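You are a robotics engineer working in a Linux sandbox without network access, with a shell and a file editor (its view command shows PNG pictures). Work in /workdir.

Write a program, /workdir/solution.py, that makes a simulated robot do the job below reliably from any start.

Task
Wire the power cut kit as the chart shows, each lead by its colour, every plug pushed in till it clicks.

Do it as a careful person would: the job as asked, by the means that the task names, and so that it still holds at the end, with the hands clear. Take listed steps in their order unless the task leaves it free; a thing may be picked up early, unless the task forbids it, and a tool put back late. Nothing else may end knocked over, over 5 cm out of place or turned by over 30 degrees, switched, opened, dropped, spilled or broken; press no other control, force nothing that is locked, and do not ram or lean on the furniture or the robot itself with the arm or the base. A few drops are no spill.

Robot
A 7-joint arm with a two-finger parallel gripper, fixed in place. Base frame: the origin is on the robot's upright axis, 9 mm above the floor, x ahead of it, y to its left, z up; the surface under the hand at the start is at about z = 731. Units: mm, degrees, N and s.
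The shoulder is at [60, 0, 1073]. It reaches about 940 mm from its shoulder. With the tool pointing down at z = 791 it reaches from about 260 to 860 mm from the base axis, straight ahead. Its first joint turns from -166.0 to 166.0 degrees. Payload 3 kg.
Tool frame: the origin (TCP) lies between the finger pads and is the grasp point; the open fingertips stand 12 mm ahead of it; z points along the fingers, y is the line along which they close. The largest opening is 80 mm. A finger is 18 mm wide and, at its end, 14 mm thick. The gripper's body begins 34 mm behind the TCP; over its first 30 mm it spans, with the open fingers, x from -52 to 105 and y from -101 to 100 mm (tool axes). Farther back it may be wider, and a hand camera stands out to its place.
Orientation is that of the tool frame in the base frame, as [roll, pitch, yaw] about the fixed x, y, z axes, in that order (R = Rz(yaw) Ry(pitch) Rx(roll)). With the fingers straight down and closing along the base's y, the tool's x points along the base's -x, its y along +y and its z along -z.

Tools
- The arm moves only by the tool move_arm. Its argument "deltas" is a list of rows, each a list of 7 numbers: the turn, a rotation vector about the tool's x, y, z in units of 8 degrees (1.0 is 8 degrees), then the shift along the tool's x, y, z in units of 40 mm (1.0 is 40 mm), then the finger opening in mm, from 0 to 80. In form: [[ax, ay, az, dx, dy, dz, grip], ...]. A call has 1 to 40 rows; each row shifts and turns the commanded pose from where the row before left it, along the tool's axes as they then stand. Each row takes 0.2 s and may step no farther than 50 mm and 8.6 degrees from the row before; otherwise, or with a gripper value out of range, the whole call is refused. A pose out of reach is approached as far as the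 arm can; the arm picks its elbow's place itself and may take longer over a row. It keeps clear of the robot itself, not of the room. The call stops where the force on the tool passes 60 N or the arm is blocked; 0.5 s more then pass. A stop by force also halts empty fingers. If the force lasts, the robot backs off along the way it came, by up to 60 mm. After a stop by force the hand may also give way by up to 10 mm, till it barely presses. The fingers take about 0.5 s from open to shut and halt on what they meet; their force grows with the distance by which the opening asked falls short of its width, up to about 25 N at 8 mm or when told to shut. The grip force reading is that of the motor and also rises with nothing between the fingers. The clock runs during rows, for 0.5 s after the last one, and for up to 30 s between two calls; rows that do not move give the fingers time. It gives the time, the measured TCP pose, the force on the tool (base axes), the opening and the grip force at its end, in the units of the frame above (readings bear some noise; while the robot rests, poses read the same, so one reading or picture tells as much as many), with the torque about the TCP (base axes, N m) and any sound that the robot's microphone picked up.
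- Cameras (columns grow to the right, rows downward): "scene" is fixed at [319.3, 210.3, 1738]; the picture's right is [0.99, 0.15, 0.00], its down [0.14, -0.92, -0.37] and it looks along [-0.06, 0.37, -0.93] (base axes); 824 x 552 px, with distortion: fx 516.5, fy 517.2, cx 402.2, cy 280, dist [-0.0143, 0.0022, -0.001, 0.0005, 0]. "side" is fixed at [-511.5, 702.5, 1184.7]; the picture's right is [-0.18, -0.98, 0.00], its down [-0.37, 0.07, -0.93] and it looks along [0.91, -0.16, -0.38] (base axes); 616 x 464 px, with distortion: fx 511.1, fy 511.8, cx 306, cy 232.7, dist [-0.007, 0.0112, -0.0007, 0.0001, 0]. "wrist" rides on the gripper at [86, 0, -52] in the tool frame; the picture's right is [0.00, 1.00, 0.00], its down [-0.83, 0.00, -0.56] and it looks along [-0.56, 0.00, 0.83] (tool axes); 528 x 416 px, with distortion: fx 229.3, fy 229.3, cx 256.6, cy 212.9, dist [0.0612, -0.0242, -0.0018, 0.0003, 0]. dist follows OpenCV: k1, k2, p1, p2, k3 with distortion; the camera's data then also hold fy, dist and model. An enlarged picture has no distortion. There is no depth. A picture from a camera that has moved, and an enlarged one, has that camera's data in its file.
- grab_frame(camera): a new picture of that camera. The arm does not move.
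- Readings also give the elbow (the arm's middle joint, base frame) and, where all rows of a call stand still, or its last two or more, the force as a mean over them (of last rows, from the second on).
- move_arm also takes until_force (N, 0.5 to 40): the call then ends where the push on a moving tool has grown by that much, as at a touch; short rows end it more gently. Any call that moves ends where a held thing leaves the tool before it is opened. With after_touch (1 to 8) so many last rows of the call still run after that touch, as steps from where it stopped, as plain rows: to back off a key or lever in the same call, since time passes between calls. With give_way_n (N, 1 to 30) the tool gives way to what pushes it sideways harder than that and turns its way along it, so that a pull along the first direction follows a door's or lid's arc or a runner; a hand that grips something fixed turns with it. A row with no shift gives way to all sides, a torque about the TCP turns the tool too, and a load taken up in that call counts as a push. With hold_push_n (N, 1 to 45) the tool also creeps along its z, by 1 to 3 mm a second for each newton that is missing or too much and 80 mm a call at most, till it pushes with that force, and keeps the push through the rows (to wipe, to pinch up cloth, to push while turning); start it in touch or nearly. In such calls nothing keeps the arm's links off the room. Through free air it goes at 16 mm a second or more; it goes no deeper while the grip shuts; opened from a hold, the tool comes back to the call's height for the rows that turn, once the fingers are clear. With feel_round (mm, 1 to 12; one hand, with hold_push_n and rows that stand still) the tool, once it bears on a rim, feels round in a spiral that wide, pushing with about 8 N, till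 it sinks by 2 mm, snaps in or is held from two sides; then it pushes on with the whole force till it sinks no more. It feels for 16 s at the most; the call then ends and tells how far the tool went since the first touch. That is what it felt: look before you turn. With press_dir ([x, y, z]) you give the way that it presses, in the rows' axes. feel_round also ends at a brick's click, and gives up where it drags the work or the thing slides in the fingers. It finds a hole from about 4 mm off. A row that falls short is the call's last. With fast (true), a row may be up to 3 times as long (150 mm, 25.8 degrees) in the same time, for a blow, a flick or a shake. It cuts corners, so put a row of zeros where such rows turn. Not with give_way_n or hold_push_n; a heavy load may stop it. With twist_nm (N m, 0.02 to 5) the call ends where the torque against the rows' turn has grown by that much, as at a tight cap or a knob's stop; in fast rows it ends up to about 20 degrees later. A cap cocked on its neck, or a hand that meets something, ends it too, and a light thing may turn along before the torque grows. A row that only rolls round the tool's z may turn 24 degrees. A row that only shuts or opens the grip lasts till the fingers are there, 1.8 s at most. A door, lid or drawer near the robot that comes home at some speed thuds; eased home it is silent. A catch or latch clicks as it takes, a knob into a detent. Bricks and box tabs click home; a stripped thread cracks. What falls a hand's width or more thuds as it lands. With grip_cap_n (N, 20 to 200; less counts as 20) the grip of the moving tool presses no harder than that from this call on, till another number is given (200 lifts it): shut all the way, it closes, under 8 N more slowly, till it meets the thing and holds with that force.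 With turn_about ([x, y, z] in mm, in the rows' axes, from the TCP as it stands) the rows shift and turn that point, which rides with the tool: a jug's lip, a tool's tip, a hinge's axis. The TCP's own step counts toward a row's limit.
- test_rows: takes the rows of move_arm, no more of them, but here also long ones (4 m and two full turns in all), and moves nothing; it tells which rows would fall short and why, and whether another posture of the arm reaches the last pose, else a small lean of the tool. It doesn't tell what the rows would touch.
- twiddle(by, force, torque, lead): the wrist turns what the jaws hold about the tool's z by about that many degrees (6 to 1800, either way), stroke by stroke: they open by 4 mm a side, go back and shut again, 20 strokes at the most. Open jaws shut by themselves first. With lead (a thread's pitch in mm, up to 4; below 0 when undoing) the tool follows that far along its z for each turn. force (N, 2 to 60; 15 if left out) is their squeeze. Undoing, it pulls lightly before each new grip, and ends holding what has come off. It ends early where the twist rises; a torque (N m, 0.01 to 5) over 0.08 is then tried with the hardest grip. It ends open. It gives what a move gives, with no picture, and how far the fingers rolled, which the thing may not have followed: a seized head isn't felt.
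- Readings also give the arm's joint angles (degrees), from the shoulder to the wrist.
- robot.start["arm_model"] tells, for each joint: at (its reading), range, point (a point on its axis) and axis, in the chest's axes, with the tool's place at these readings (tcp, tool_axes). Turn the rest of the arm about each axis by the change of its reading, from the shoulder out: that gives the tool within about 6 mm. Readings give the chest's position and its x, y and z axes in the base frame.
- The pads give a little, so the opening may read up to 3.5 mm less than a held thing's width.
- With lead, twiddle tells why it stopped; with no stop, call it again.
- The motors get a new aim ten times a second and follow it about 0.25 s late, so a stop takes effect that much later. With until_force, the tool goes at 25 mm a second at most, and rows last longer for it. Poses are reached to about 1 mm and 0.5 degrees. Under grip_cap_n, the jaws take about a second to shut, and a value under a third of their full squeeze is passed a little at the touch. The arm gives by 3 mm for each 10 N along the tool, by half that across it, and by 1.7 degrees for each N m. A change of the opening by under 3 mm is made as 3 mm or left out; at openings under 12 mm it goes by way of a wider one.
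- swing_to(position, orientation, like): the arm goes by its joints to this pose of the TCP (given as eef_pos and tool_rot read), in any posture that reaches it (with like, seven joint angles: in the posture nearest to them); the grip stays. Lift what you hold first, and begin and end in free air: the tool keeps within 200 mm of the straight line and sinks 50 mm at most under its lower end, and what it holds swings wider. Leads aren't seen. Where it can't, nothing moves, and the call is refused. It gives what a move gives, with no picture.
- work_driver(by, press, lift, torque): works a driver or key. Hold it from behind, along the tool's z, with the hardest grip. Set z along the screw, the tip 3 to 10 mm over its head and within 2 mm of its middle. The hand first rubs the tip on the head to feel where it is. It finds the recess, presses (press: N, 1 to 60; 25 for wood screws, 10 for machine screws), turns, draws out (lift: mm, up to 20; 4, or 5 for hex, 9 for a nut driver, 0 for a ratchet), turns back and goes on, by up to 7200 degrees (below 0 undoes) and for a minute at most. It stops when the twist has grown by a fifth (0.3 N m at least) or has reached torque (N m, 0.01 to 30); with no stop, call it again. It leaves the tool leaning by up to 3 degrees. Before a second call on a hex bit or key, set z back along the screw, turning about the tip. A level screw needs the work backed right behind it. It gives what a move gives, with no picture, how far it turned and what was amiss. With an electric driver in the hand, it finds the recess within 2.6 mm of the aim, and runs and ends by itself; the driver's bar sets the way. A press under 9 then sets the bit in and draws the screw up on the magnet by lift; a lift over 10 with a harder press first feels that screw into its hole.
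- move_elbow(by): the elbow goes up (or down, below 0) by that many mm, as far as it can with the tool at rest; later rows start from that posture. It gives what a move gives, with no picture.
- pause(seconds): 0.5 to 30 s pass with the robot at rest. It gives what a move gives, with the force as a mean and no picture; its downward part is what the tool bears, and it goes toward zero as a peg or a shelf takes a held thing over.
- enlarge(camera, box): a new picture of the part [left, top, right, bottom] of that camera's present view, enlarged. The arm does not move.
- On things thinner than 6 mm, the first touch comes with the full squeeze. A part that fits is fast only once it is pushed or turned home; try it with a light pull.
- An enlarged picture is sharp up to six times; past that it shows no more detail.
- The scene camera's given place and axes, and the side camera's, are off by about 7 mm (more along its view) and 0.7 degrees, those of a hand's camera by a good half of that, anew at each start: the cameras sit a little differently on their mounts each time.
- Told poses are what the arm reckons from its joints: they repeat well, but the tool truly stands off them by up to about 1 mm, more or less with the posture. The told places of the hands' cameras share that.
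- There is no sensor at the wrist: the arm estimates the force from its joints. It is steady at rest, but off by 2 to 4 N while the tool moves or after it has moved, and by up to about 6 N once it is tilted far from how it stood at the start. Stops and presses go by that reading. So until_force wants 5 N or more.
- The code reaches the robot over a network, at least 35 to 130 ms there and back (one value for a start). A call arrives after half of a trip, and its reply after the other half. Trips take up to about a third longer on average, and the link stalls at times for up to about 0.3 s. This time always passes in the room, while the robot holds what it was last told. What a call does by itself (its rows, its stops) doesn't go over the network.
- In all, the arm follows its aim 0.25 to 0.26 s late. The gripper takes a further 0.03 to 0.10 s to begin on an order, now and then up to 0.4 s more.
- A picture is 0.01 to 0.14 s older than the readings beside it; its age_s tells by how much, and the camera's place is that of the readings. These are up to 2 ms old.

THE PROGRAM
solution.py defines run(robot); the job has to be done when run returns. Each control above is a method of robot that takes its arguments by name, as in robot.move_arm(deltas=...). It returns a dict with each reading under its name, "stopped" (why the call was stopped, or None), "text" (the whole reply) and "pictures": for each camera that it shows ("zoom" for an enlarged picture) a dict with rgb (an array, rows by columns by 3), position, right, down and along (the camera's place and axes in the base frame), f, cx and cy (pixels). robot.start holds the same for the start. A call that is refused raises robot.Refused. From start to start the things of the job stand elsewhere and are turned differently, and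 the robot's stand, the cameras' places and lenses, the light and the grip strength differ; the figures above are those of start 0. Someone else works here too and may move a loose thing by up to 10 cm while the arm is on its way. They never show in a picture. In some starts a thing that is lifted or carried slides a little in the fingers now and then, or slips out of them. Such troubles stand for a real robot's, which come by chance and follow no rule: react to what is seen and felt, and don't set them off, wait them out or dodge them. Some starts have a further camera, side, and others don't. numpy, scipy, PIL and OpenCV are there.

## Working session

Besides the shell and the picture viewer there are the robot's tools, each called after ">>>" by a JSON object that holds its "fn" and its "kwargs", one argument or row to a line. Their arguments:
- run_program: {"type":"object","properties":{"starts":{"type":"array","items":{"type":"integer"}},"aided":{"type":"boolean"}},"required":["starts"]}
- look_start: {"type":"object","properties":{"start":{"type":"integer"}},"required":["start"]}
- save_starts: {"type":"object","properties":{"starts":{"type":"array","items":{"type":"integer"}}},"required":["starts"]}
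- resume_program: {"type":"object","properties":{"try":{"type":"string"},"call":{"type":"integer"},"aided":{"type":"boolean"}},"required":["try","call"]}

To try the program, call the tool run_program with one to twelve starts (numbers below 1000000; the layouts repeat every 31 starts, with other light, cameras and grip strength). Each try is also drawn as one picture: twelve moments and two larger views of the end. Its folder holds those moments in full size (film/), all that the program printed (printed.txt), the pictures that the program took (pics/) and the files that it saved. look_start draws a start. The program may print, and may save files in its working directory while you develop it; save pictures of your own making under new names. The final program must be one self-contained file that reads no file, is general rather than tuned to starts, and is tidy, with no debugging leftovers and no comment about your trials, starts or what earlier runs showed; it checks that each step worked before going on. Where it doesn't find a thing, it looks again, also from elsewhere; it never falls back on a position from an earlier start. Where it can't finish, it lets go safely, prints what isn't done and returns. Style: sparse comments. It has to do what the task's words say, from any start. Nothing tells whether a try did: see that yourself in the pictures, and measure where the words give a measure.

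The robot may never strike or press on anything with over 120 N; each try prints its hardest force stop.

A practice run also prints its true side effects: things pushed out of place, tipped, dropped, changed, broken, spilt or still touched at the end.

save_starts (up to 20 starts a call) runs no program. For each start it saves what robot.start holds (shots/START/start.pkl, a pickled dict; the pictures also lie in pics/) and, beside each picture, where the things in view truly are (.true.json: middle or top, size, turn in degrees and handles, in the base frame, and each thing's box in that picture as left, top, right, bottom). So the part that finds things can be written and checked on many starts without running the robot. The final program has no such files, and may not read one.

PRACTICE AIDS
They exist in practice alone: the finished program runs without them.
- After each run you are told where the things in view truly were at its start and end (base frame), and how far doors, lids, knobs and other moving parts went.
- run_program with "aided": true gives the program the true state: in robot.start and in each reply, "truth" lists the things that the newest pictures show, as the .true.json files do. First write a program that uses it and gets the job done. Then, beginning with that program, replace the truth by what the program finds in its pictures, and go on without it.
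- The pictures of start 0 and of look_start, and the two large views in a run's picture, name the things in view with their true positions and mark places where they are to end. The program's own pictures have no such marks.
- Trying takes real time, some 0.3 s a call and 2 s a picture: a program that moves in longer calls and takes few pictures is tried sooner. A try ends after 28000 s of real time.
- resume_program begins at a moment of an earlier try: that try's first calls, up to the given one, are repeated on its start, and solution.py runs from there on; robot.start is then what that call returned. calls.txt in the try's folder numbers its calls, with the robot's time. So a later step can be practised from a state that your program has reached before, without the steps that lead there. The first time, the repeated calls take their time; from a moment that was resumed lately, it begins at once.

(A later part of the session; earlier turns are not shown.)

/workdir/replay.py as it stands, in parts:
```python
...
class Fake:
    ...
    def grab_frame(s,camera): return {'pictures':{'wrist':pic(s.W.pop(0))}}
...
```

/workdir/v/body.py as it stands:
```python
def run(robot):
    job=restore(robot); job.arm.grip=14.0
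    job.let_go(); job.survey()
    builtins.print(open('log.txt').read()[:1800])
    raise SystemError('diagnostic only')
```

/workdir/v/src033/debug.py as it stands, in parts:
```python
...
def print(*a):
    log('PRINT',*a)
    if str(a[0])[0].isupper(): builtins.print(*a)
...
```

```bash
cd /workdir && cat src/d_plan.py; cat src/debug.py; cat runs/035_start374/printed.txt | head -100
```

```text
# ---------------------------------------------------------------- choosing what to do

def hand_boxes(opening):
    """Pads, fingers, body, its front box, camera and wrist, as low and high corners."""
    gap = opening / 2
    return np.array([[[-9, -gap - 14, -5], [9, gap + 14, 12]],
                     [[-10, -gap - 25, -34], [10, gap + 25, -5]],
                     [[-22, -101, -100], [22, 101, -34]],
                     [[-52, -25, -80], [0, 25, -44]],
                     [[70, -14, -83], [96, 14, -49]],
                     [[-45, -45, -200], [45, 45, -100]]])


def hand_front(axes):
    """How far the hand reaches from its TCP toward the devices."""
    return (hand_boxes(30) * axes[1]).max(1).sum(1).max()


@dataclass
class Grip:
    """A way to take hold of a lead, and its plug as it lies once the fingers have shut."""
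    place: np.ndarray
    yaw: float
    tilt: float
    opening: float
    plug: Plug
    cost: float
    along: float = 0.0

    @property
    def on_cord(self):
        return self.along > 0

    def carried(self, place, yaw):
        """The hand's place, yaw and tilt that bring the plug there, level."""
        offset = (self.place - self.plug.place) @ self.plug.axes
        return place + turn(Z, yaw) @ offset, self.yaw + wrap(yaw - self.plug.yaw), self.tilt - self.plug.pitch


def make_grip(plug, pivot, yaw, skew, tilt, offset, opening, cost, along=0.0):
    place = pivot + turn(Z, skew) @ (plug.place - pivot)
    if along:
        place[2] = pivot[2] + offset[2] - 8
    shut = replace(plug, place=place, yaw=plug.yaw + skew, roll=0.0)
    yaw = wrap(yaw + skew - 45) + 45
    return Grip(pivot + turn(Z, yaw) @ offset, yaw, tilt, opening, shut, cost, along)


def plugging_grips(plug):
    """Grips on the body's rear half that leave room to push the plug home."""
    pivot, tilt = plug.place - 5 * plug.axes[:, 1], TILT + min(plug.pitch, 0) / 2
    width = 16.5 if plug.colour == "green" and plug.width > 12.5 else 13
    for skew, gap in lattice((0, -6, 6, -12, 12, -18, 18), (12, 8, 5)):
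        yield make_grip(plug, pivot, plug.yaw, skew, tilt, [0, -7, 9.7], width + gap + 0.25 * abs(skew),
                        abs(skew) + (12 - gap) * 2 + 5 * abs(plug.pitch))


def moving_grips(plug, cord):
    """Grips that are good enough to lay the plug elsewhere: on its top, or on its cord."""
    plug = replace(plug, pitch=0.0)
    for flip, skew, tilt, gap in lattice((0, 180), (0, -15, 15, -30, 30), (0, 12), (12, 6)):
        yield make_grip(plug, plug.place, plug.yaw + flip, skew, tilt, [0, -0.2 * tilt, 11 + 0.1 * tilt],
                        plug.width + 2 + gap + 0.3 * abs(skew), abs(skew) + 0.2 * flip + 12 - gap)
    for point, yaw, along in cord[1:16] + cord[16:32:2]:
        for flip, skew, tilt in lattice((0, 180), (0, -20, 20, -40, 40), (0, 15)):
            rise = max(12.5 + 0.1 * tilt - point[2], 6)
            yield make_grip(plug, point, yaw + flip, skew, tilt, [0, -0.1 * tilt, rise], 13 + 0.3 * abs(skew),
                            10 + 0.7 * along + 0.4 * abs(skew) + 0.2 * flip + 0.3 * tilt, along)


def with_shadow(points):
    """The points and the room below them, which a hand from above cannot get to."""
    return np.concatenate([points] + [points[points[:, 2] > drop] - drop * Z for drop in range(8, 60, 8)])


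class Surroundings:
    """What is in the way of work on one loose plug."""

    def __init__(self, bench, name):
        self.plug = plug = bench.loose[name]
        self.socket = bench.kit.sockets[name]
        self.side = 1 if name == CHART[plug.colour][0] else -1
        mate = CHART[plug.colour][self.side > 0]
        self.mate, self.anchored = bench.plugs.get(mate), mate in bench.seated
        own = bench.cords[plug.colour]
        self.cord = trace(plug, own)
        near = cKDTree([plug.place, plug.place - 20 * plug.axes[:, 1]] + [p for p, _, _ in self.cord])
        others = [p for p in bench.plugs.values() if p is not plug]
        hard = np.array([p.place + s * p.axes[:, 1] for p in others for s in (-7, 0, 7)] + [999 * Y])
        ends = [p.place + s * p.axes[:, 1] for p in others for s in (-22, -16, 15, 20)]
        gaps, index = near.query(own)
        returning = (gaps > 12) | ((index > 14) & (norm(own - plug.place) < 60))
        cords = [points for colour, points in bench.cords.items() if colour != plug.colour]
        soft = np.concatenate(cords + [own[returning], ends + [999 * Y]])
        self.hard, self.soft = with_shadow(hard), with_shadow(soft)
        self.footprint = cKDTree(np.r_[soft, hard][:, :2])
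        self.hitch, self.hitch_along, self.hitch_cost = self.find_hitch(bench, bench.kit.sockets[mate])

    def find_hitch(self, bench, other_socket):
        """Where the cord last passes under a finished lead, how far along, and how much that hinders."""
        busy = {plug.colour for plug in bench.loose.values()}
        hitches = [(min(self.cord, key=lambda c: norm((c[0] - place)[:2]))[2], place)
                   for colour in COLOURS if colour not in busy and self.cord
                   for place in bench.crossings[colour, self.plug.colour]]
        hitches = [(along, place) for along, place in hitches if along < (240 if self.anchored else 150)]
        if not hitches:
            return None, 0.0, 0.0
        along, place = max(hitches, key=lambda h: h[0])
        way = sum(norm((place + 35 * Y - socket)[:2]) for socket in (self.socket, other_socket))
        return place, along, 20 + np.clip(2 * (way - SHORTEST_CORD), 0, 300)

    def room(self, place, yaw, tilt, opening):
        """The hand's least distance to hard things, and its pads' to other cords."""
        axes, boxes = hand(yaw, tilt), hand_boxes(opening)

        def distance(points, parts):
            points = (points[norm(points - place) < 150] - place) @ axes
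            beyond = abs(points[:, None] - parts.mean(1)) - np.ptp(parts, axis=1) / 2
            return (norm(np.maximum(beyond, 0)) + np.minimum(beyond.max(2), 0)).min(initial=99)

        devices = -place[1] - hand_front(axes) - 2
        return min(devices, distance(self.hard, boxes) - 7), distance(self.soft, boxes[:1]) - 1.5

    def crowding(self, place, yaw, tilt, opening):
        """The cost of standing there: cords may be brushed aside at need, hard things may not be touched."""
        if not YAW_RANGE[0] < yaw < YAW_RANGE[1]:
            return np.inf
        hard, soft = self.room(place, yaw, tilt, opening)
        return 8 * max(5 - min(hard, soft), 0) + (120 - 15 * soft) * (soft < 0) if hard > 0 else np.inf

    @cached_property
    def covered(self):
        offset = (self.soft - self.plug.place) @ self.plug.axes
        return ((abs(offset[:, 0]) < 6) & (abs(offset[:, 1]) < 21) & (offset[:, 2] > 3)).sum() > 1

    def usable(self, grips):
        rated = [replace(g, cost=g.cost + self.crowding(g.place, g.yaw, g.tilt, g.opening)
                         + self.hitch_cost * (g.along <= self.hitch_along) + 200 * (self.covered and not g.on_cord))
                 for g in grips if g.place[1] > TABLE_EDGE - 40 and (g.on_cord or self.plug.misfit < np.inf)]
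        return sorted((g for g in rated if g.cost < np.inf), key=lambda g: g.cost)

    def slack(self, grip, places):
        """How much cord is to spare between a seated mate and the hand at these places."""
        if not self.anchored or not self.cord:
            return np.inf
        tail = self.mate.place - 22 * Y
        end, _, traced = self.cord[-1]
        left = np.clip(traced + norm(end - tail), SHORTEST_CORD, 1.1 * SHORTEST_CORD) - grip.along
        return max(0.9 * left - 10, norm(grip.place - tail)) - norm(places - tail)

    @cached_property
    def spots(self):
        """Costs, places and yaws for laying the plug down: best in the open and facing the devices."""
        xs = self.plug.place[0] + np.arange(-216, 217, 12)
        spots = lattice(xs, np.arange(-186, -53, 12), [6.0], (0, -30, 30, -60, 60, wrap(self.plug.yaw)))
        places, yaws = spots[:, :3], spots[:, 3]
        free = self.footprint.query(places[:, :2] - [0, 4])[0]
        costs = (0.15 * norm(places - self.plug.place) + 0.1 * norm(places - self.socket + 85 * Y) + 0.5 * abs(yaws)
                 + 0.3 * abs(places[:, 1] + 95) + 0.35 * np.clip(46 - free, 0, 30) ** 2
                 + np.maximum(abs(places[:, 0]) - 380, 0)
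                 + 5 * np.maximum(30 + 1.4 * np.minimum(abs(yaws), 65) + places[:, 1], 0))
        if self.mate is not None:
            apart = self.side * (self.mate.place[0] - places[:, 0])
            costs += 0.6 * np.maximum(50 - apart, 0) + np.maximum(norm(places - self.mate.place) - 240, 0)
        return costs, places, yaws

    def resting_place(self, grip):
        """The cost of the best new place for the plug, and the hand's pose there with its height on the way."""
        costs, places, yaws = self.spots
        hands, hand_yaws, tilt = grip.carried(places, yaws)
        fit = ((hands[:, 1] > TABLE_EDGE - (35 if self.anchored else 10)) & (hands[:, 1] < -50)
               & (norm(places - self.plug.place) + abs(wrap(yaws - self.plug.yaw)) > 35)
               & (hand_yaws > YAW_RANGE[0]) & (hand_yaws < YAW_RANGE[1]) & (self.slack(grip, hands) > 0))
        heights = np.full(len(costs), min(60 + 0.15 * grip.along, 75))
        if grip.on_cord:
            costs = costs + 4 * np.maximum(abs(hand_yaws - grip.yaw) - max(90 - 0.5 * grip.along, 30), 0)
        if self.hitch is not None and grip.along > self.hitch_along:
            # A plug slides out from under other cords only if it is drawn low and straight.
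            paths = np.linspace(grip.place, hands, 12)[3:, :, :2]
            open_way = self.footprint.query(paths)[0].min(0) > 15
            heights[open_way] = grip.place[2] + 5
            costs = (costs + 3 * np.maximum(grip.along + 40 - norm(hands - self.hitch), 0) + 200 * ~open_way
                     + 120 * (1 - unit(hands - grip.place) @ unit(grip.place - self.plug.place)))
        elif self.hitch is not None:
            costs = costs + 250
        for i in np.flatnonzero(fit)[costs[fit].argsort()][:120]:
            if self.crowding(hands[i], hand_yaws[i], tilt, grip.opening) < 32:
                return costs[i], (hands[i], hand_yaws[i], tilt, heights[i])
        return np.inf, None

    def detour(self):
        """A way round by the table's edge, so that a mate that is dragged along stays off the finished leads."""
        if self.anchored or self.hitch_cost or self.mate is None or norm(self.mate.place - self.socket) < 320:
            return []
        y = np.clip(-330 - 1.8 * self.mate.place[1], -185, -90)
        return [(x, y) for x in np.linspace(self.plug.place[0], self.socket[0], 5)[1::3]]

    def choices(self):
        """(cost, kind, grip, where to lay the plug down or None to plug it in) for the best few grips."""
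        found = [(g.cost, "plug in", g, None) for g in self.usable(plugging_grips(self.plug))[:5]]
        counts = Counter()
        for grip in self.usable(moving_grips(self.plug, self.cord)):
            kind = f"pull {grip.along // 60}" if grip.on_cord else "lift"
            counts[kind] += 1
            cost, pose = self.resting_place(grip) if counts[kind] < 9 else (np.inf, None)
            if pose:
                found.append((100 + grip.cost + 0.5 * cost, kind, grip, pose))
        return found


def finished_arc(kit, colour):
    """About where that lead will lie once it is plugged in."""
    left, right = (kit.sockets[name][0] for name in CHART[colour])
    angles = np.linspace(0, np.pi, 60)
    depth = 35 + 0.37 * np.sqrt(max((SHORTEST_CORD + 25) ** 2 - (right - left) ** 2, 0))
    across = np.sign(np.cos(angles)) * abs(np.cos(angles)) ** 0.75
    return np.c_[(left + right + (right - left) * across) / 2, -depth * np.sin(angles) ** 0.75].astype(np.float32)


def hindrance(bench, first, later):
    """How much it hinders the later lead if the first one is plugged in before it."""
    under, over = len(bench.crossings[later, first]), len(bench.crossings[first, later])
    arc = finished_arc(bench.kit, first)

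    def depth(place):
        return cv2.pointPolygonTest(arc, (float(place[0]), min(float(place[1]), -40.0)), True)

    names = [name for name in CHART[later] if name in bench.loose]
    depths = np.array([depth(bench.loose[name].place) for name in names])
    homes = {name: depth(bench.kit.sockets[name]) > 0 for name in CHART[later]}
    fenced = sum(d > 0 and not homes[name] for d, name in zip(depths, names))
    return (220 * under / max(under + over, 1) + 90 * np.clip((38 - abs(depths)) / 20, 0, 1).sum()
            + fenced * (40 if any(homes.values()) else 200))


def tipping_risk(bench, colour):
    """The cost of lifting this lead from under free ones, which might slide off the table."""
    return sum(np.interp(bench.cords[other][:, 1].min(), (TABLE_EDGE - 30, TABLE_EDGE + 15), (500, 100))
               for other, names in CHART.items()
               if other != colour and not bench.seated.keys() & names and len(bench.crossings[other, colour]))


def lead_costs(bench):
    """For each unfinished lead, its risk and the least hindrance of any order that begins with it."""
    colours = [c for c in COLOURS if any(name in bench.loose for name in CHART[c])]
    pairs = {pair: hindrance(bench, *pair) for pair in permutations(colours, 2)}
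    totals = [(sum(pairs[pair] for pair in combinations(order, 2)), order) for order in permutations(colours)]
    return {c: tipping_risk(bench, c) + min(total for total, order in totals if order[0] == c) for c in colours}


def end_cost(near):
    """Less for a lead's second plug, and for a first one that will not cross its own cord."""
    if near.anchored:
        return -120
    if near.mate is None:
        return 150
    apart = near.side * (near.mate.place[0] - near.socket[0])
    return 0.15 * abs(apart - 150) + np.clip(4 * (50 - apart), 0, 250)


# ---- debug
import pickle,time,builtins
np.set_printoptions(precision=1,suppress=True,linewidth=200)
_L=open('log.txt','w'); _J=[]; _T=[None]; _N=[0]
def log(*a): builtins.print(*a,file=_L,flush=True)
def print(*a):
    log('PRINT',*a)
    if str(a[0])[0].isupper(): builtins.print(*a)
class Spy:
    def __init__(s,r): s.r=r; s.start=r.start; s.Refused=r.Refused
    def __getattr__(s,n):
        def f(**k):
            r=getattr(s.r,n)(**k); _N[0]+=1
            if n=='move_arm':
                a=_J[0].arm; ax=a.axes.T@Rotation.from_euler("xyz",r["tool_rot"],degrees=True).as_matrix()
                extra=[l for l in r['text'].splitlines() if not l.startswith(('clock','eef_pos','tool_rot','force:','moment','opening','grip_force','joint','elbow','chest'))]
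                log('   #%d %.0fs'%(_N[0],r['clock']),len(k['deltas']),{x:k[x] for x in k if x not in('deltas','press_dir')} or '',(np.array(r['eef_pos'])-a.origin)@a.axes,'y%.1f t%.1f'%(wrap(heading(ax[:,1])-90),np.degrees(np.arcsin(-ax[2,0]))),'F',np.array(r['force'])@a.axes,'o',r['opening'],'J%d,%d,%d,%d,%d,%d'%tuple(r['joint angles'][i] for i in (0,1,2,4,5,6)),'STOP' if r['stopped'] else '',' | '.join(e for e in extra if 'as much as was asked' not in e and 'mean force' not in e))
            if n=='swing_to': log('   #%d SWING'%_N[0],r['joint angles'],r['stopped'])
            if n=='test_rows' and 'every row is in' not in r['text']: log('   test',r['text'][:200])
            return r
        return f
_init=Job.__init__
def _i(s,r): _J.append(s); _init(s,Spy(r)); s.n=0
Job.__init__=_i
def _wrap(name,after=None):
    old=getattr(Job,name)
    def f(s,*a,**k):
        log(name,*[x for x in a if isinstance(x,str)]); r=old(s,*a,**k)
        if after: after(s,r)
        return r
    setattr(Job,name,f)
def _dump(s,r):
    s.n+=1
    vs=[{k:(cv2.imencode('.png',x)[1] if k=='rgb' else x) for k,x in v.__dict__.items() if k!='layers'} for v in s.bench.views]
    pickle.dump(dict(views=vs,kit=s.kit.__dict__,seated=set(s.seated),setbacks=dict(s.attempts),arm={k:v for k,v in s.arm.__dict__.items() if k in('origin','axes','mount','mountings','aim')},wide={k:v for k,v in s.arm.wide.__dict__.items()},
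        cords=s.bench.cords,loose={n:p.__dict__ for n,p in s.bench.loose.items()}),open('bench%02d.pkl'%s.n,'wb'))
    log('BENCH',s.n,len(vs),'views',len(s.bench.loose),'loose',len(s.seated),'seated')
    if s.n==1: log('sockets',np.array(list(s.kit.sockets.values())).T,'mount',s.arm.mount)
def _chosen(s,r):
    name,near,g,rest=r; p=near.plug
    log('CHOSE',name,p.colour,p.place,'yaw %.0f pitch %.0f roll %.0f w %.1f mis %.2f'%(p.yaw,p.pitch,p.roll,p.width,p.misfit),'| grip',g.place,'yaw %.0f tilt %.0f o %.0f cost %.0f'%(g.yaw,g.tilt,g.opening,g.cost),'CORD%d'%g.along if g.on_cord else '','h%d/%d'%(near.hitch_along,near.hitch_cost) if near.hitch is not None else '','REST %s %.0f H%d'%(rest[0],rest[1],rest[3]) if rest else '')
_wrap('check_sockets',lambda s,r:log('CHECKED',len(s.seated))); _wrap('press_again'); _wrap('survey',_dump); _wrap('choose',_chosen)
for _n in('take','plug_in','lay_down','let_go','touch_table'): _wrap(_n)

_TR=[None]
_ga=Spy.__getattr__
def _ga2(s,n):
    f=_ga(s,n)
    def g(**k):
        r=f(**k)
        if r.get('truth'): _TR[0]=r['truth']
        return r
    return g
Spy.__getattr__=_ga2
def _true(s,p):
    T=[((np.array(t['centre'])-s.arm.origin)@s.arm.axes,t) for t in _TR[0] or [] if t['name']==p.colour+' plug']
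    if not T: return None
    c,t=min(T,key=lambda t:norm(t[0]-p.place)); return c,t
_cfa=Job.check_from_above
def _c(s,plug,grip):
    g=_cfa(s,plug,grip); t=_true(s,plug); sh=g.place-grip.place
    log('ABOVE shift',sh@plug.axes,*(('err',(plug.place+sh-t[0])@plug.axes,'tilt',t[1]['tilt'],t[1]['size'],np.diff(t[1]['foot_top_z'])) if t else ()))
    return g
Job.check_from_above=_c
_ph=Job.push_home
def _p(s,sock,seat,axes,force):
    if _TR[0]:
        s.arm.look(seat-10*Y-10*Z,4); t=_true(s,Plug(s.col,seat,0))
        if t: log('INHAND',t[0]-s.arm.pose[0],'tilt',t[1]['tilt'])
    r=_ph(s,sock,seat,axes,force); log('PUSH',seat,r); return r
Job.push_home=_p
_pi=Job.plug_in
def _q(s,name,near,grip): s.col=grip.plug.colour; return _pi(s,name,near,grip)
Job.plug_in=_q
the fingers met something
the lead caught on something
the lead caught on something
the fingers met something
the lead caught on something
the lead caught on something
the lead caught on something
the white plug sits badly in the fingers
the white plug sits badly in the fingers
the white plug sits badly in the fingers
the white plug sits badly in the fingers
the white plug sits badly in the fingers
the white plug sits badly in the fingers
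the white plug sits badly in the fingers
the white plug sits badly in the fingers
the white plug sits badly in the fingers
the white plug sits badly in the fingers
the white plug sits badly in the fingers
Not plugged in: hub lamp
```

```bash
cd /workdir && ls runs/035_start374 | head; head -30 runs/035_start374/calls.txt; wc runs/035_start374/calls.txt; cat calls.py; cat mkexp.py; cat exp_head.py
```

```text
calls.txt
film
film.png
pics
printed.txt
solution.py
1 2.4 s move_arm
2 2.4 s grab_frame
3 3.9 s move_arm
4 4.1 s grab_frame
5 5.5 s move_arm
6 5.6 s grab_frame
7 7.1 s move_arm
8 7.2 s grab_frame
9 8.5 s move_arm
10 8.6 s grab_frame
11 9.5 s move_arm
12 9.6 s grab_frame
13 11.2 s move_arm
14 11.2 s grab_frame
15 12.6 s move_arm
16 12.6 s grab_frame
17 14.0 s move_arm
18 14.0 s grab_frame
19 15.9 s move_arm
20 16.0 s grab_frame
21 19.0 s test_rows
22 21.4 s move_arm
23 21.4 s grab_frame
24 23.6 s move_arm
25 23.7 s grab_frame
26 25.9 s move_arm
27 26.0 s grab_frame
28 28.2 s move_arm
29 28.2 s grab_frame
30 29.9 s move_arm
 2202  8808 50025 runs/035_start374/calls.txt
import sys,re
for d in sys.argv[1:]:
    L=[l.split() for l in open(f'/workdir/runs/{d}/calls.txt')]
    s='';last=0
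    for n,t,_,k,*r in L:
        t=float(t); c={'move_arm':'%.1f '%(t-last),'grab_frame':'G ','test_rows':'t ','enlarge':'\n[%s]'%n,'swing_to':'SWING '}[k]; last=t; s+=c
    s=re.sub(r'((t )*[\d.]+ G ){5,}',lambda m:'<SW%d> '%m.group(0).count('G'),s)
    print(d)
    for l in s.splitlines()[:-10]: print(l if len(l)<150 else l[:150]+'...(%d)'%len(l.split())+l[-50:])
# mkexp.py runs/X/benchNN.pkl body.py -> solution.py with restore(robot)
from off import *
import os
D=pickle.load(open(sys.argv[1],'rb')); a=D['arm']; w={k:(np.zeros(0) if k=='rgb' else v) for k,v in D['wide'].items() if k!='layers'}
np.set_printoptions(precision=8)
S=dict(origin=a['origin'],axes=a['axes'],mount=a['mount'],mountings=[np.mean(a['mountings'],0)])
open('v/exp.py','w').write(f'''
from numpy import array,float32
def restore(robot):
    if 'wrist' not in robot.start.get('pictures',{{}}): robot.start['pictures']=robot.grab_frame(camera='wrist')['pictures']
    if 'eef_pos' not in robot.start: robot.start.update({{k:v for k,v in robot.pause(seconds=0.5).items() if k!='pictures'}})
    job=Job(robot); job.arm.__dict__.update({S!r}); job.arm.aim=job.arm.pose
    job.kit=Kit(**{D['kit']!r}); job.seated={D['seated']!r}
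    return job
'''+open(sys.argv[2]).read())
os.system('./build.sh src/debug.py v/exp.py')
import numpy as np, cv2, pickle, time
from scipy.spatial.transform import Rotation as Rot
np.set_printoptions(precision=2,suppress=True,linewidth=200)
UP=np.array([0,0,1.])
def unit(v): v=np.asarray(v,float); return v/np.linalg.norm(v)
def hand(fwd,tilt):
    f=unit([fwd[0],fwd[1],0]); t=np.radians(tilt)
    z=-UP*np.cos(t)+f*np.sin(t); x=-f*np.cos(t)-UP*np.sin(t)
    return np.c_[x,np.cross(z,x),z]
class Arm:
    def __init__(s,robot):
        s.r=robot; s.take(robot.start); s.grip=80; s.n=0
    def take(s,o):
        s.o=o; s.p=np.array(o['eef_pos'],float); s.R=Rot.from_euler('xyz',o['tool_rot'],degrees=True).as_matrix(); return o
    def rows(s,p,R,step=40,turn=7.5):
        rv=Rot.from_matrix(s.R.T@R).as_rotvec(); d=np.asarray(p)-s.p
        n=max(1,int(np.ceil(max(np.linalg.norm(d)/step,np.degrees(np.linalg.norm(rv))/turn))))
        return [[*(np.degrees(rv)/n/8),*((s.R@Rot.from_rotvec(rv*i/n).as_matrix()).T@d/n/40),s.grip] for i in range(n)]
    def go(s,p,R=None,step=40,**k):
        R=s.R if R is None else R
        rows=[[float(x) for x in r] for r in s.rows(p,R,step)]
        for i in range(0,len(rows),40): s.take(s.r.move_arm(deltas=rows[i:i+40],**k))
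        if s.o['stopped']: print('   stop',s.o['stopped'][:70])
        s.snd()
        return s.o
    def snd(s):
        for k in s.o['text'].split('\n'):
            if k.split(':')[0] not in ('clock','eef_pos','tool_rot','force','mean force','moment','opening','grip_force','joint angles','elbow','chest position','chest axes') and 'joints allow' not in k and 'stopped' not in k: print('   >>',k)
    def save(s,name,o):
        for c,p in o['pictures'].items():
            cv2.imwrite(f'{name}_{c}.png',p['rgb'][...,::-1])
        pickle.dump(o,open(name+'.pkl','wb'))
import numpy as np,cv2,pickle
np.set_printoptions(precision=2,suppress=True,linewidth=200)
class Cam:
    def __init__(s,p):
        s.rgb=p['rgb']; s.c=np.array(p['position'],float); R=np.array([p['right'],p['down'],p['along']],float)
        U,_,V=np.linalg.svd(R); s.R=U@V
        s.K=np.array([[p['f'],0,p['cx']],[0,p.get('fy',p['f']),p['cy']],[0,0,1.]]); s.d=np.array(p.get('dist',np.zeros(5)),float)
    def ray(s,uv):
        q=cv2.undistortPoints(np.array(uv,float).reshape(-1,1,2),s.K,s.d).reshape(-1,2)
        r=np.c_[q,np.ones(len(q))]@s.R
        return r/np.linalg.norm(r,axis=1)[:,None]
    def proj(s,P):
        return cv2.projectPoints((np.array(P,float).reshape(-1,3)-s.c)@s.R.T,np.zeros(3),np.zeros(3),s.K,s.d)[0].reshape(-1,2)
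def load(f):
    o=pickle.load(open(f,'rb')); return Cam(list(o['pictures'].values())[0])
def tri(L):
    A=np.zeros((3,3));b=np.zeros(3)
    for c,r in L:
        M=np.eye(3)-np.outer(r,r);A+=M;b+=M@c
    p=np.linalg.solve(A,b)
    return p,[np.linalg.norm(np.cross(p-c,r)).round(2) for c,r in L]
```

```bash
cd /workdir && python3 calls.py 035_start374 | head -48; cat > solution.py <<'E'
def run(robot):
    print([l for l in robot.start['text'].splitlines() if not l.startswith(('chest','elbow'))])
    r=robot.pause(seconds=0.5)
    print([l for l in r['text'].splitlines() if 'stop' in l])
E
```

```text
035_start374
<SW29> 5.1 2.5 2.9 1.1 t 2.0 
[71]3.3 1.4 1.0 2.6 3.4 1.6 0.8 0.7 0.8 2.8 4.3 1.4 2.3 1.7 6.8 <SW19> t 3.3 
[133]4.1 1.6 1.0 2.6 2.4 1.4 0.8 0.7 0.8 2.8 4.1 1.4 1.4 0.9 6.8 <SW19> t 3.6 
[195]3.4 1.7 1.0 2.6 5.8 1.4 0.8 0.7 0.8 2.8 4.2 1.4 1.4 1.0 6.8 <SW19> t 2.8 
[257]3.4 1.5 1.0 2.8 2.5 1.4 0.8 0.7 0.9 2.6 4.2 1.3 1.5 1.1 6.9 <SW9> t 2.0 
[295]3.9 1.4 0.9 2.7 6.4 7.2 2.3 1.3 0.8 0.8 0.7 2.4 4.8 1.4 1.4 1.2 6.7 <SW9> t 4.5 
[335]4.0 1.4 0.9 2.7 5.3 1.4 0.7 0.8 0.7 3.0 3.8 0.7 1.0 1.4 0.8 6.9 <SW9> t 2.2 
[374]3.2 1.6 0.9 2.7 12.4 1.4 0.8 0.7 0.8 1.9 4.6 1.7 1.5 0.9 6.8 <SW9> t 4.7 
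[412]3.3 1.4 2.2 1.0 7.9 <SW9> t 4.1 
[440]4.0 1.3 1.0 2.6 5.9 1.4 0.8 0.7 0.8 2.7 3.9 0.8 1.2 1.4 0.9 6.8 <SW9> t 4.7 
[479]4.1 1.5 1.0 2.7 2.5 1.5 0.7 0.8 0.8 2.5 3.3 0.9 0.8 0.7 0.8 2.3 3.6 1.0 0.7 0.8 0.7 2.7 3.6 1.0 0.7 0.8 0.7 2.7 4.5 0.9 1.5 0.9 6.9 <SW9> t 4.1 
[535]3.3 1.5 1.0 2.6 0.8 0.7 2.1 0.9 1.4 1.1 7.3 <SW9> t 4.1 
[569]3.1 1.6 0.9 2.2 0.8 0.7 1.7 0.7 1.4 1.0 6.9 <SW9> t 3.4 
[603]3.0 2.2 1.0 6.9 <SW9> t 3.4 
[630]2.4 1.4 0.9 1.8 0.7 0.8 0.9 1.0 1.4 1.0 6.9 <SW9> t 4.1 
[664]3.1 1.8 0.9 1.7 0.7 0.8 1.0 1.0 1.4 1.0 7.0 <SW9> t 4.1 
[698]3.0 1.6 0.9 2.4 0.8 0.8 1.7 0.8 1.4 1.0 6.9 <SW9> t 3.4 
[732]3.2 1.3 1.0 3.0 6.0 2.8 1.0 1.4 1.0 7.9 <SW9> t 3.7 
[765]3.1 1.5 1.0 1.7 3.7 2.7 0.9 1.5 0.9 8.0 <SW9> t 3.5 
[798]3.8 1.6 0.9 0.8 2.6 0.8 1.0 1.4 1.0 7.9 <SW9> t 2.8 
[831]3.3 1.5 0.8 2.3 2.3 0.8 1.7 2.3 0.9 1.5 0.9 8.0 <SW9> t 2.9 
[866]4.0 1.6 1.0 2.3 2.1 2.3 1.0 1.4 0.9 8.0 <SW9> t 2.9 
[899]3.2 1.4 1.0 2.2 2.1 2.3 0.9 1.5 0.9 7.9 <SW9> t 3.5 
[932]4.0 1.4 1.1 2.3 2.2 2.3 1.3 1.4 1.0 8.0 <SW9> t 2.7 
[965]3.2 1.6 0.9 2.3 1.7 2.2 5.5 1.5 1.3 7.9 <SW9> t 3.5 
[998]3.2 1.6 0.9 2.4 1.3 1.7 1.2 2.3 0.9 1.5 0.9 8.0 <SW9> t 2.8 
[1033]3.3 1.3 1.0 2.2 2.1 2.2 1.0 1.4 1.0 7.8 <SW9> t 2.8 
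[1066]3.3 1.5 1.0 2.7 1.8 2.4 1.2 1.4 1.0 8.0 <SW9> t 3.3 
[1099]4.0 1.6 0.9 2.4 0.7 1.0 1.2 2.3 1.3 1.4 1.0 8.0 <SW9> t 5.5 
[1134]2.8 1.4 0.9 2.6 3.1 2.9 1.0 1.4 1.0 7.9 <SW9> t 3.0 
[1167]4.1 1.4 1.0 2.3 0.7 1.0 4.0 2.3 1.0 1.4 0.9 8.0 <SW9> t 2.6 
[1202]3.2 1.5 1.0 2.3 1.3 2.2 5.6 1.4 1.0 7.8 <SW9> t 3.5 
[1235]4.0 1.3 1.0 2.5 1.6 2.5 0.9 1.5 1.1 8.0 <SW9> t 5.7 
[1268]2.7 1.3 0.8 2.4 2.3 2.9 1.0 1.4 1.0 7.5 <SW9> t 5.5 
[1301]3.2 1.5 0.9 3.0 2.1 2.9 1.0 1.4 0.9 8.0 <SW9> t 3.5 
[1334]3.9 1.6 0.9 2.6 1.7 2.5 0.9 1.5 0.7 7.9 <SW9> t 2.6 
[1367]3.2 1.5 1.0 2.2 1.5 2.3 0.9 1.4 1.0 8.0 <SW9> t 2.8 
[1400]3.3 1.5 1.0 2.3 1.8 2.3 1.0 1.4 0.8 8.0 <SW9> t 5.7 
[1433]3.2 1.4 0.9 3.0 2.9 3.0 0.9 1.5 0.9 8.0 <SW9> t 5.7 
[1466]2.4 1.4 0.7 2.0 1.7 2.9 1.0 1.4 1.0 7.9 <SW9> t 3.5 
[1499]4.0 1.6 0.9 2.6 2.8 2.5 0.8 1.4 0.8 8.0 <SW9> t 2.7 
[1532]3.2 1.5 1.0 2.2 1.4 2.2 1.3 1.4 1.0 7.8 <SW9> t 5.7 1.6 5.0 SWING 5.1 
[1569]2.3 1.6 0.9 2.2 2.0 2.9 1.0 1.4 0.9 8.0 <SW9> t 6.0 
[1602]2.8 1.6 1.1 2.6 2.8 3.0 0.9 1.5 0.9 8.0 <SW9> t 3.5 
[1635]4.0 1.4 0.9 2.4 0.7 1.0 1.9 2.3 0.9 1.6 1.0 8.0 <SW9> t 3.6 
[1670]3.3 1.5 1.2 2.8 2.1 2.8 0.9 1.4 1.0 8.0 <SW9> t 2.7 
[1703]3.2 1.3 1.0 2.3 2.1 2.2 1.0 1.4 1.0 7.8 <SW9> t 3.5 
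```

>>> {"fn": "resume_program", "kwargs": {
  "try": "035_start374",
  "call": 532
}}

```text
start 374: the program ran to its end; ended at 716 s after 1 calls; force stops 1, the hardest at 110 N; side effects: none; picture: runs/037_start374/film.png
truly, at the start (base frame, mm): yellow lead middle [273.0, 600.0, 746.0]; yellow plug middle [253.0, 700.0, 749.0], turned -32.0 degrees; yellow plug middle [358.0, 668.0, 749.0], turned -5.0 degrees; red lead middle [31.0, 600.0, 735.0]; red plug middle [52.0, 728.0, 749.0], turned -20.0 degrees; red plug middle [130.0, 601.0, 751.0], turned -46.0 degrees; white lead middle [584.0, 410.0, 746.0]; white plug middle [637.0, 522.0, 749.0], turned -48.0 degrees; white plug middle [676.0, 411.0, 749.0], turned -44.0 degrees; blue lead middle [478.0, 412.0, 746.0]; blue plug middle [464.0, 521.0, 749.0], turned -11.0 degrees; blue plug middle [513.0, 481.0, 749.0], turned 20.0 degrees; green lead middle [739.0, 243.0, 746.0]; green plug middle [672.0, 306.0, 749.0], turned 20.0 degrees; green plug middle [737.0, 350.0, 749.0], turned 24.0 degrees
truly, at the end (base frame, mm): yellow lead middle [265.0, 655.0, 765.0]; yellow plug middle [229.0, 780.0, 781.0], turned -36.0 degrees; yellow plug middle [397.0, 655.0, 781.0], turned -36.0 degrees; red lead middle [319.0, 603.0, 762.0]; red plug middle [317.0, 714.0, 781.0], turned -36.0 degrees; red plug middle [429.0, 632.0, 780.0], turned -36.0 degrees; white lead middle [546.0, 463.0, 755.0]; white plug middle [637.0, 522.0, 749.0], turned -49.0 degrees; white plug middle [589.0, 518.0, 781.0], turned -35.0 degrees; blue lead middle [519.0, 466.0, 764.0]; blue plug middle [493.0, 586.0, 781.0], turned -36.0 degrees; blue plug middle [644.0, 477.0, 781.0], turned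 -36.0 degrees; green lead middle [578.0, 435.0, 771.0]; green plug middle [525.0, 563.0, 781.0], turned -35.0 degrees; green plug middle [718.0, 422.0, 780.0], turned -37.0 degrees
['taken']
['stops so far: 1, the hardest at 110 N']
```

>>> {"fn": "resume_program", "kwargs": {
  "try": "035_start374",
  "call": 412
}}

```text
start 374: the program ran to its end; ended at 542 s after 1 calls; force stops 0; side effects: none; picture: runs/038_start374/film.png
truly, at the start (base frame, mm): yellow lead middle [273.0, 600.0, 746.0]; yellow plug middle [253.0, 700.0, 749.0], turned -32.0 degrees; yellow plug middle [358.0, 668.0, 749.0], turned -5.0 degrees; red lead middle [31.0, 600.0, 735.0]; red plug middle [52.0, 728.0, 749.0], turned -20.0 degrees; red plug middle [130.0, 601.0, 751.0], turned -46.0 degrees; white lead middle [584.0, 410.0, 746.0]; white plug middle [637.0, 522.0, 749.0], turned -48.0 degrees; white plug middle [676.0, 411.0, 749.0], turned -44.0 degrees; blue lead middle [478.0, 412.0, 746.0]; blue plug middle [464.0, 521.0, 749.0], turned -11.0 degrees; blue plug middle [513.0, 481.0, 749.0], turned 20.0 degrees; green lead middle [739.0, 243.0, 746.0]; green plug middle [672.0, 306.0, 749.0], turned 20.0 degrees; green plug middle [737.0, 350.0, 749.0], turned 24.0 degrees
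truly, at the end (base frame, mm): yellow lead middle [265.0, 655.0, 765.0]; yellow plug middle [229.0, 780.0, 781.0], turned -36.0 degrees; yellow plug middle [397.0, 655.0, 781.0], turned -36.0 degrees; red lead middle [319.0, 603.0, 762.0]; red plug middle [317.0, 714.0, 781.0], turned -36.0 degrees; red plug middle [429.0, 632.0, 780.0], turned -36.0 degrees; white lead middle [575.0, 425.0, 746.0]; white plug middle [637.0, 522.0, 749.0], turned -49.0 degrees; white plug middle [680.0, 411.0, 749.0], turned -64.0 degrees; blue lead middle [519.0, 466.0, 764.0]; blue plug middle [493.0, 586.0, 781.0], turned -36.0 degrees; blue plug middle [644.0, 477.0, 781.0], turned -36.0 degrees; green lead middle [536.0, 428.0, 755.0]; green plug middle [525.0, 563.0, 781.0], turned -36.0 degrees; green plug middle [672.0, 378.0, 749.0], turned -87.0 degrees
['2.53 times; it has an f, cx and cy of its own']
[]
```

>>> {"fn": "resume_program", "kwargs": {
  "try": "035_start374",
  "call": 418
}}

```text
start 374: the program ran to its end; ended at 558 s after 1 calls; force stops 1, the hardest at 110 N; side effects: none; picture: runs/039_start374/film.png
truly, at the start (base frame, mm): yellow lead middle [273.0, 600.0, 746.0]; yellow plug middle [253.0, 700.0, 749.0], turned -32.0 degrees; yellow plug middle [358.0, 668.0, 749.0], turned -5.0 degrees; red lead middle [31.0, 600.0, 735.0]; red plug middle [52.0, 728.0, 749.0], turned -20.0 degrees; red plug middle [130.0, 601.0, 751.0], turned -46.0 degrees; white lead middle [584.0, 410.0, 746.0]; white plug middle [637.0, 522.0, 749.0], turned -48.0 degrees; white plug middle [676.0, 411.0, 749.0], turned -44.0 degrees; blue lead middle [478.0, 412.0, 746.0]; blue plug middle [464.0, 521.0, 749.0], turned -11.0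 degrees; blue plug middle [513.0, 481.0, 749.0], turned 20.0 degrees; green lead middle [739.0, 243.0, 746.0]; green plug middle [672.0, 306.0, 749.0], turned 20.0 degrees; green plug middle [737.0, 350.0, 749.0], turned 24.0 degrees
truly, at the end (base frame, mm): yellow lead middle [265.0, 655.0, 765.0]; yellow plug middle [229.0, 780.0, 781.0], turned -36.0 degrees; yellow plug middle [397.0, 655.0, 781.0], turned -36.0 degrees; red lead middle [319.0, 603.0, 762.0]; red plug middle [317.0, 714.0, 781.0], turned -36.0 degrees; red plug middle [429.0, 632.0, 780.0], turned -36.0 degrees; white lead middle [579.0, 423.0, 748.0]; white plug middle [637.0, 522.0, 749.0], turned -49.0 degrees; white plug middle [684.0, 417.0, 749.0], turned -63.0 degrees; blue lead middle [519.0, 466.0, 764.0]; blue plug middle [493.0, 586.0, 781.0], turned -36.0 degrees; blue plug middle [644.0, 477.0, 781.0], turned -36.0 degrees; green lead middle [530.0, 432.0, 754.0]; green plug middle [525.0, 563.0, 781.0], turned -36.0 degrees; green plug middle [667.0, 378.0, 749.0], turned -93.0 degrees
['every row is in reach']
['stops so far: 1, the hardest at 110 N']
```

```bash
cd /workdir && cat > solution.py <<'E'
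def run(robot):
    print([l for l in robot.start['text'].splitlines() if not l.startswith(('chest','elbow'))])
    r=robot.pause(seconds=0.5)
    print([l for l in r['text'].splitlines() if 'stop' in l or 'force' in l])
    robot.grab_frame(camera='wrist')
E
```

```text
(no output)
```

>>> {"fn": "resume_program", "kwargs": {
  "try": "035_start374",
  "call": 414
}}

```text
start 374: the program ran to its end; ended at 547 s after 2 calls; force stops 1, the hardest at 110 N; side effects: pk white lead is still touched; picture: runs/040_start374/film.png
truly, at the start (base frame, mm): yellow lead middle [273.0, 600.0, 746.0]; yellow plug middle [253.0, 700.0, 749.0], turned -32.0 degrees; yellow plug middle [358.0, 668.0, 749.0], turned -5.0 degrees; red lead middle [31.0, 600.0, 735.0]; red plug middle [52.0, 728.0, 749.0], turned -20.0 degrees; red plug middle [130.0, 601.0, 751.0], turned -46.0 degrees; white lead middle [584.0, 410.0, 746.0]; white plug middle [637.0, 522.0, 749.0], turned -48.0 degrees; white plug middle [676.0, 411.0, 749.0], turned -44.0 degrees; blue lead middle [478.0, 412.0, 746.0]; blue plug middle [464.0, 521.0, 749.0], turned -11.0 degrees; blue plug middle [513.0, 481.0, 749.0], turned 20.0 degrees; green lead middle [739.0, 243.0, 746.0]; green plug middle [672.0, 306.0, 749.0], turned 20.0 degrees; green plug middle [737.0, 350.0, 749.0], turned 24.0 degrees
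truly, at the end (base frame, mm): yellow lead middle [265.0, 655.0, 765.0]; yellow plug middle [229.0, 780.0, 781.0], turned -36.0 degrees; yellow plug middle [397.0, 655.0, 781.0], turned -36.0 degrees; red lead middle [319.0, 603.0, 762.0]; red plug middle [317.0, 714.0, 781.0], turned -36.0 degrees; red plug middle [429.0, 632.0, 780.0], turned -36.0 degrees; white lead middle [580.0, 423.0, 748.0]; white plug middle [637.0, 522.0, 749.0], turned -49.0 degrees; white plug middle [685.0, 417.0, 750.0], turned -63.0 degrees; blue lead middle [519.0, 466.0, 764.0]; blue plug middle [493.0, 586.0, 781.0], turned -36.0 degrees; blue plug middle [644.0, 477.0, 781.0], turned -36.0 degrees; green lead middle [531.0, 432.0, 754.0]; green plug middle [525.0, 563.0, 781.0], turned -36.0 degrees; green plug middle [669.0, 378.0, 749.0], turned -94.0 degrees
['clock: 545.5', 'eef_pos: [661.2, 378.7, 762.3]', 'tool_rot: [179.8, 29.2, -177.3]', 'force: [-2.0, -3.8, 0.8]', 'moment: [0.41, -0.08, 0.29]', 'opening: 17.8', 'grip_force: 0.4', 'joint angles: [63.5, 56.8, -29.1, 101.1, 30.3, 5.7, 18.5]', "joints allow a turn about the tool's z of: [120.0, -300.0]", 'stops so far: 1, the hardest at 110 N', 'stopped in row 4: the force on the tool passed its limit at 110 N (the readings are from after the stop); the commanded pose is now the measured one']
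['force: [-1.8, -2.8, -0.4]', 'mean force: [-1.8, -2.87, -0.32]', 'grip_force: 0.0', 'stops so far: 1, the hardest at 110 N']
```

```bash
cd /workdir && ls runs/040_start374/pics runs/040_start374/film | tail -20; ls runs/035_start374/pics | grep -i zoom | head -20; cat replay.py
```

```text
runs/040_start374/film:
00_541s.png
01_541s.png
02_541s.png
03_541s.png
04_541s.png
05_541s.png
06_547s.png
07_547s.png
08_547s.png
09_547s.png
10_547s.png
11_547s.png

runs/040_start374/pics:
461_wrist.json
461_wrist.png
082_zoom.json
082_zoom.png
1024_zoom.json
1024_zoom.png
1058_zoom.json
1058_zoom.png
1094_zoom.json
1094_zoom.png
1127_zoom.json
1127_zoom.png
1161_zoom.json
1161_zoom.png
1197_zoom.json
1197_zoom.png
1230_zoom.json
1230_zoom.png
1266_zoom.json
1266_zoom.png
1299_zoom.json
1299_zoom.png
# rebuilds calibration and benches from the pictures of a non-debug try
from off import *
num=lambda f:int(f.split('/')[-1].split('_')[0])
def pic(f):
    d=json.load(open(f[:-4]+'.json')); d['rgb']=cv2.imread(f)[...,::-1].copy(); return d
class Fake:
    Refused=KeyError
    def __init__(s,d):
        s.W=sorted(glob.glob(f'runs/{d}/pics/*wrist.png'),key=num)
        s.start=pickle.load(open('shots/%s/start.pkl'%d.split('start')[1],'rb')); s.W.pop(0)
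        s.p=np.array(s.start['eef_pos'],float); s.R=Rotation.from_euler('xyz',s.start['tool_rot'],degrees=True).as_matrix()
        v=View(s.start['pictures']['wrist']); s.mR=s.R.T@v.told_axes; s.mp=(v.told_place-s.p)@s.R
    def rd(s): return {**s.start,'eef_pos':list(s.p),'tool_rot':list(Rotation.from_matrix(s.R).as_euler('xyz',degrees=True)),'stopped':None,'text':''}
    def move_arm(s,deltas,**k):
        v=View(pic(s.W[0])); s.R=v.told_axes@s.mR.T; s.p=v.told_place-s.R@s.mp; return s.rd()
    def grab_frame(s,camera): return {'pictures':{'wrist':pic(s.W.pop(0))}}
def replay(d):
    r=Fake(d); arm=Arm(r); n=len(r.W); kit=measure_kit(arm); print('kit views',n-len(r.W))
    Zs=[0]+sorted(num(f) for f in glob.glob(f'runs/{d}/pics/*zoom.png'))
    groups=[[f for f in r.W if a<num(f)<b] for a,b in zip(Zs,Zs[1:])]
    return arm,kit,lambda i:[paint(View(pic(f)).settle(arm.mount,arm.origin,arm.axes),arm.camera(),80,kit) for f in groups[i-1]]
if __name__=='__main__':
    arm,kit,get=replay(sys.argv[1]); print(kit.white)
    vs=get(1); b=Bench(vs,kit,set()); print(b.hidden,{n:(p.place.round(),round(p.misfit,2)) for n,p in b.loose.items()})
    mont([drawmap(b.cords,b.plugs.values())]+[v.rgb[...,::-1].copy() for v in vs[:9:2]],'v/a.jpg',3,640)
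```

```bash
cd /workdir && ls runs/035_start374/pics | grep -i zoom | sort -n | head -9; python3 -c "
import cv2,numpy as np
a=cv2.imread('runs/035_start374/pics/458_zoom.png'); b=cv2.imread('runs/040_start374/pics/461_wrist.png')
print(None if a is None else a.shape,b.shape)
a=cv2.resize(a,(792,624)); b=cv2.resize(b,(792,624)); cv2.imwrite('v/a.jpg',np.hstack([a,b]))"
```

```text
082_zoom.json
082_zoom.png
154_zoom.json
154_zoom.png
222_zoom.json
222_zoom.png
289_zoom.json
289_zoom.png
330_zoom.json
None (416, 528, 3)[ WARN:0@0.024] global loadsave.cpp:275 findDecoder imread_('runs/035_start374/pics/458_zoom.png'): can't open/read file: check file path/integrity
Traceback (most recent call last):
  File "<string>", line 5, in <module>
    a=cv2.resize(a,(792,624)); b=cv2.resize(b,(792,624)); cv2.imwrite('v/a.jpg',np.hstack([a,b]))
cv2.error: OpenCV(4.12.0) /io/opencv/modules/imgproc/src/resize.cpp:4208: error: (-215:Assertion failed) !ssize.empty() in function 'resize'
```

View /workdir/v/a.jpg

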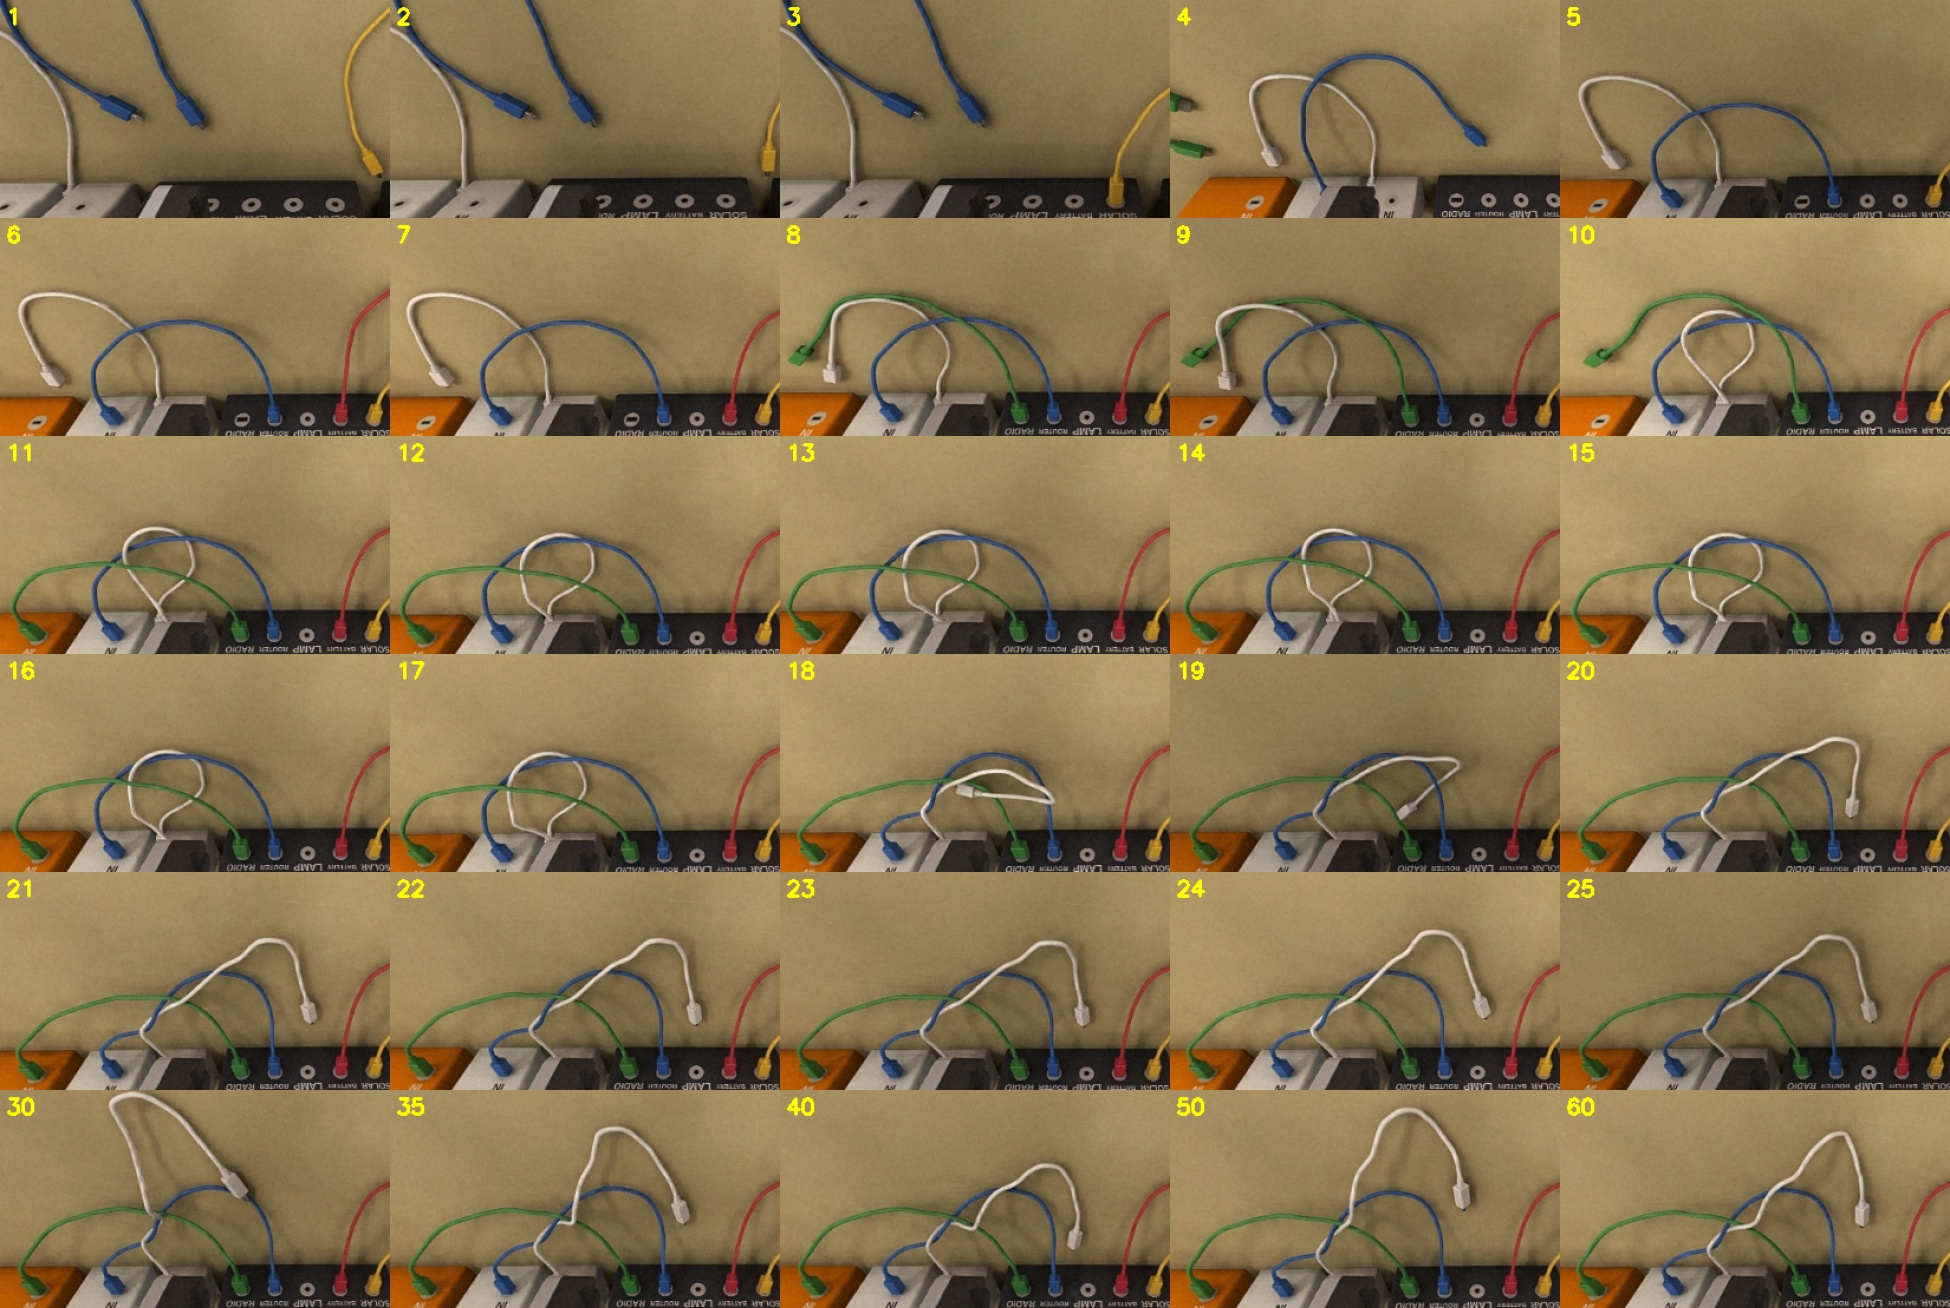

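```bash
cd /workdir && F=$(ls runs/035_start374/pics | grep zoom.png | sort -n | sed -n 8p); echo $F; python3 -c "
import cv2,numpy as np
a=cv2.imread('runs/035_start374/pics/$F'); b=cv2.imread('runs/040_start374/pics/461_wrist.png')
a=cv2.resize(a,(792,624)); b=cv2.resize(b,(792,624)); cv2.imwrite('v/a.jpg',np.hstack([a,b]))"
```

```text
455_zoom.png
```

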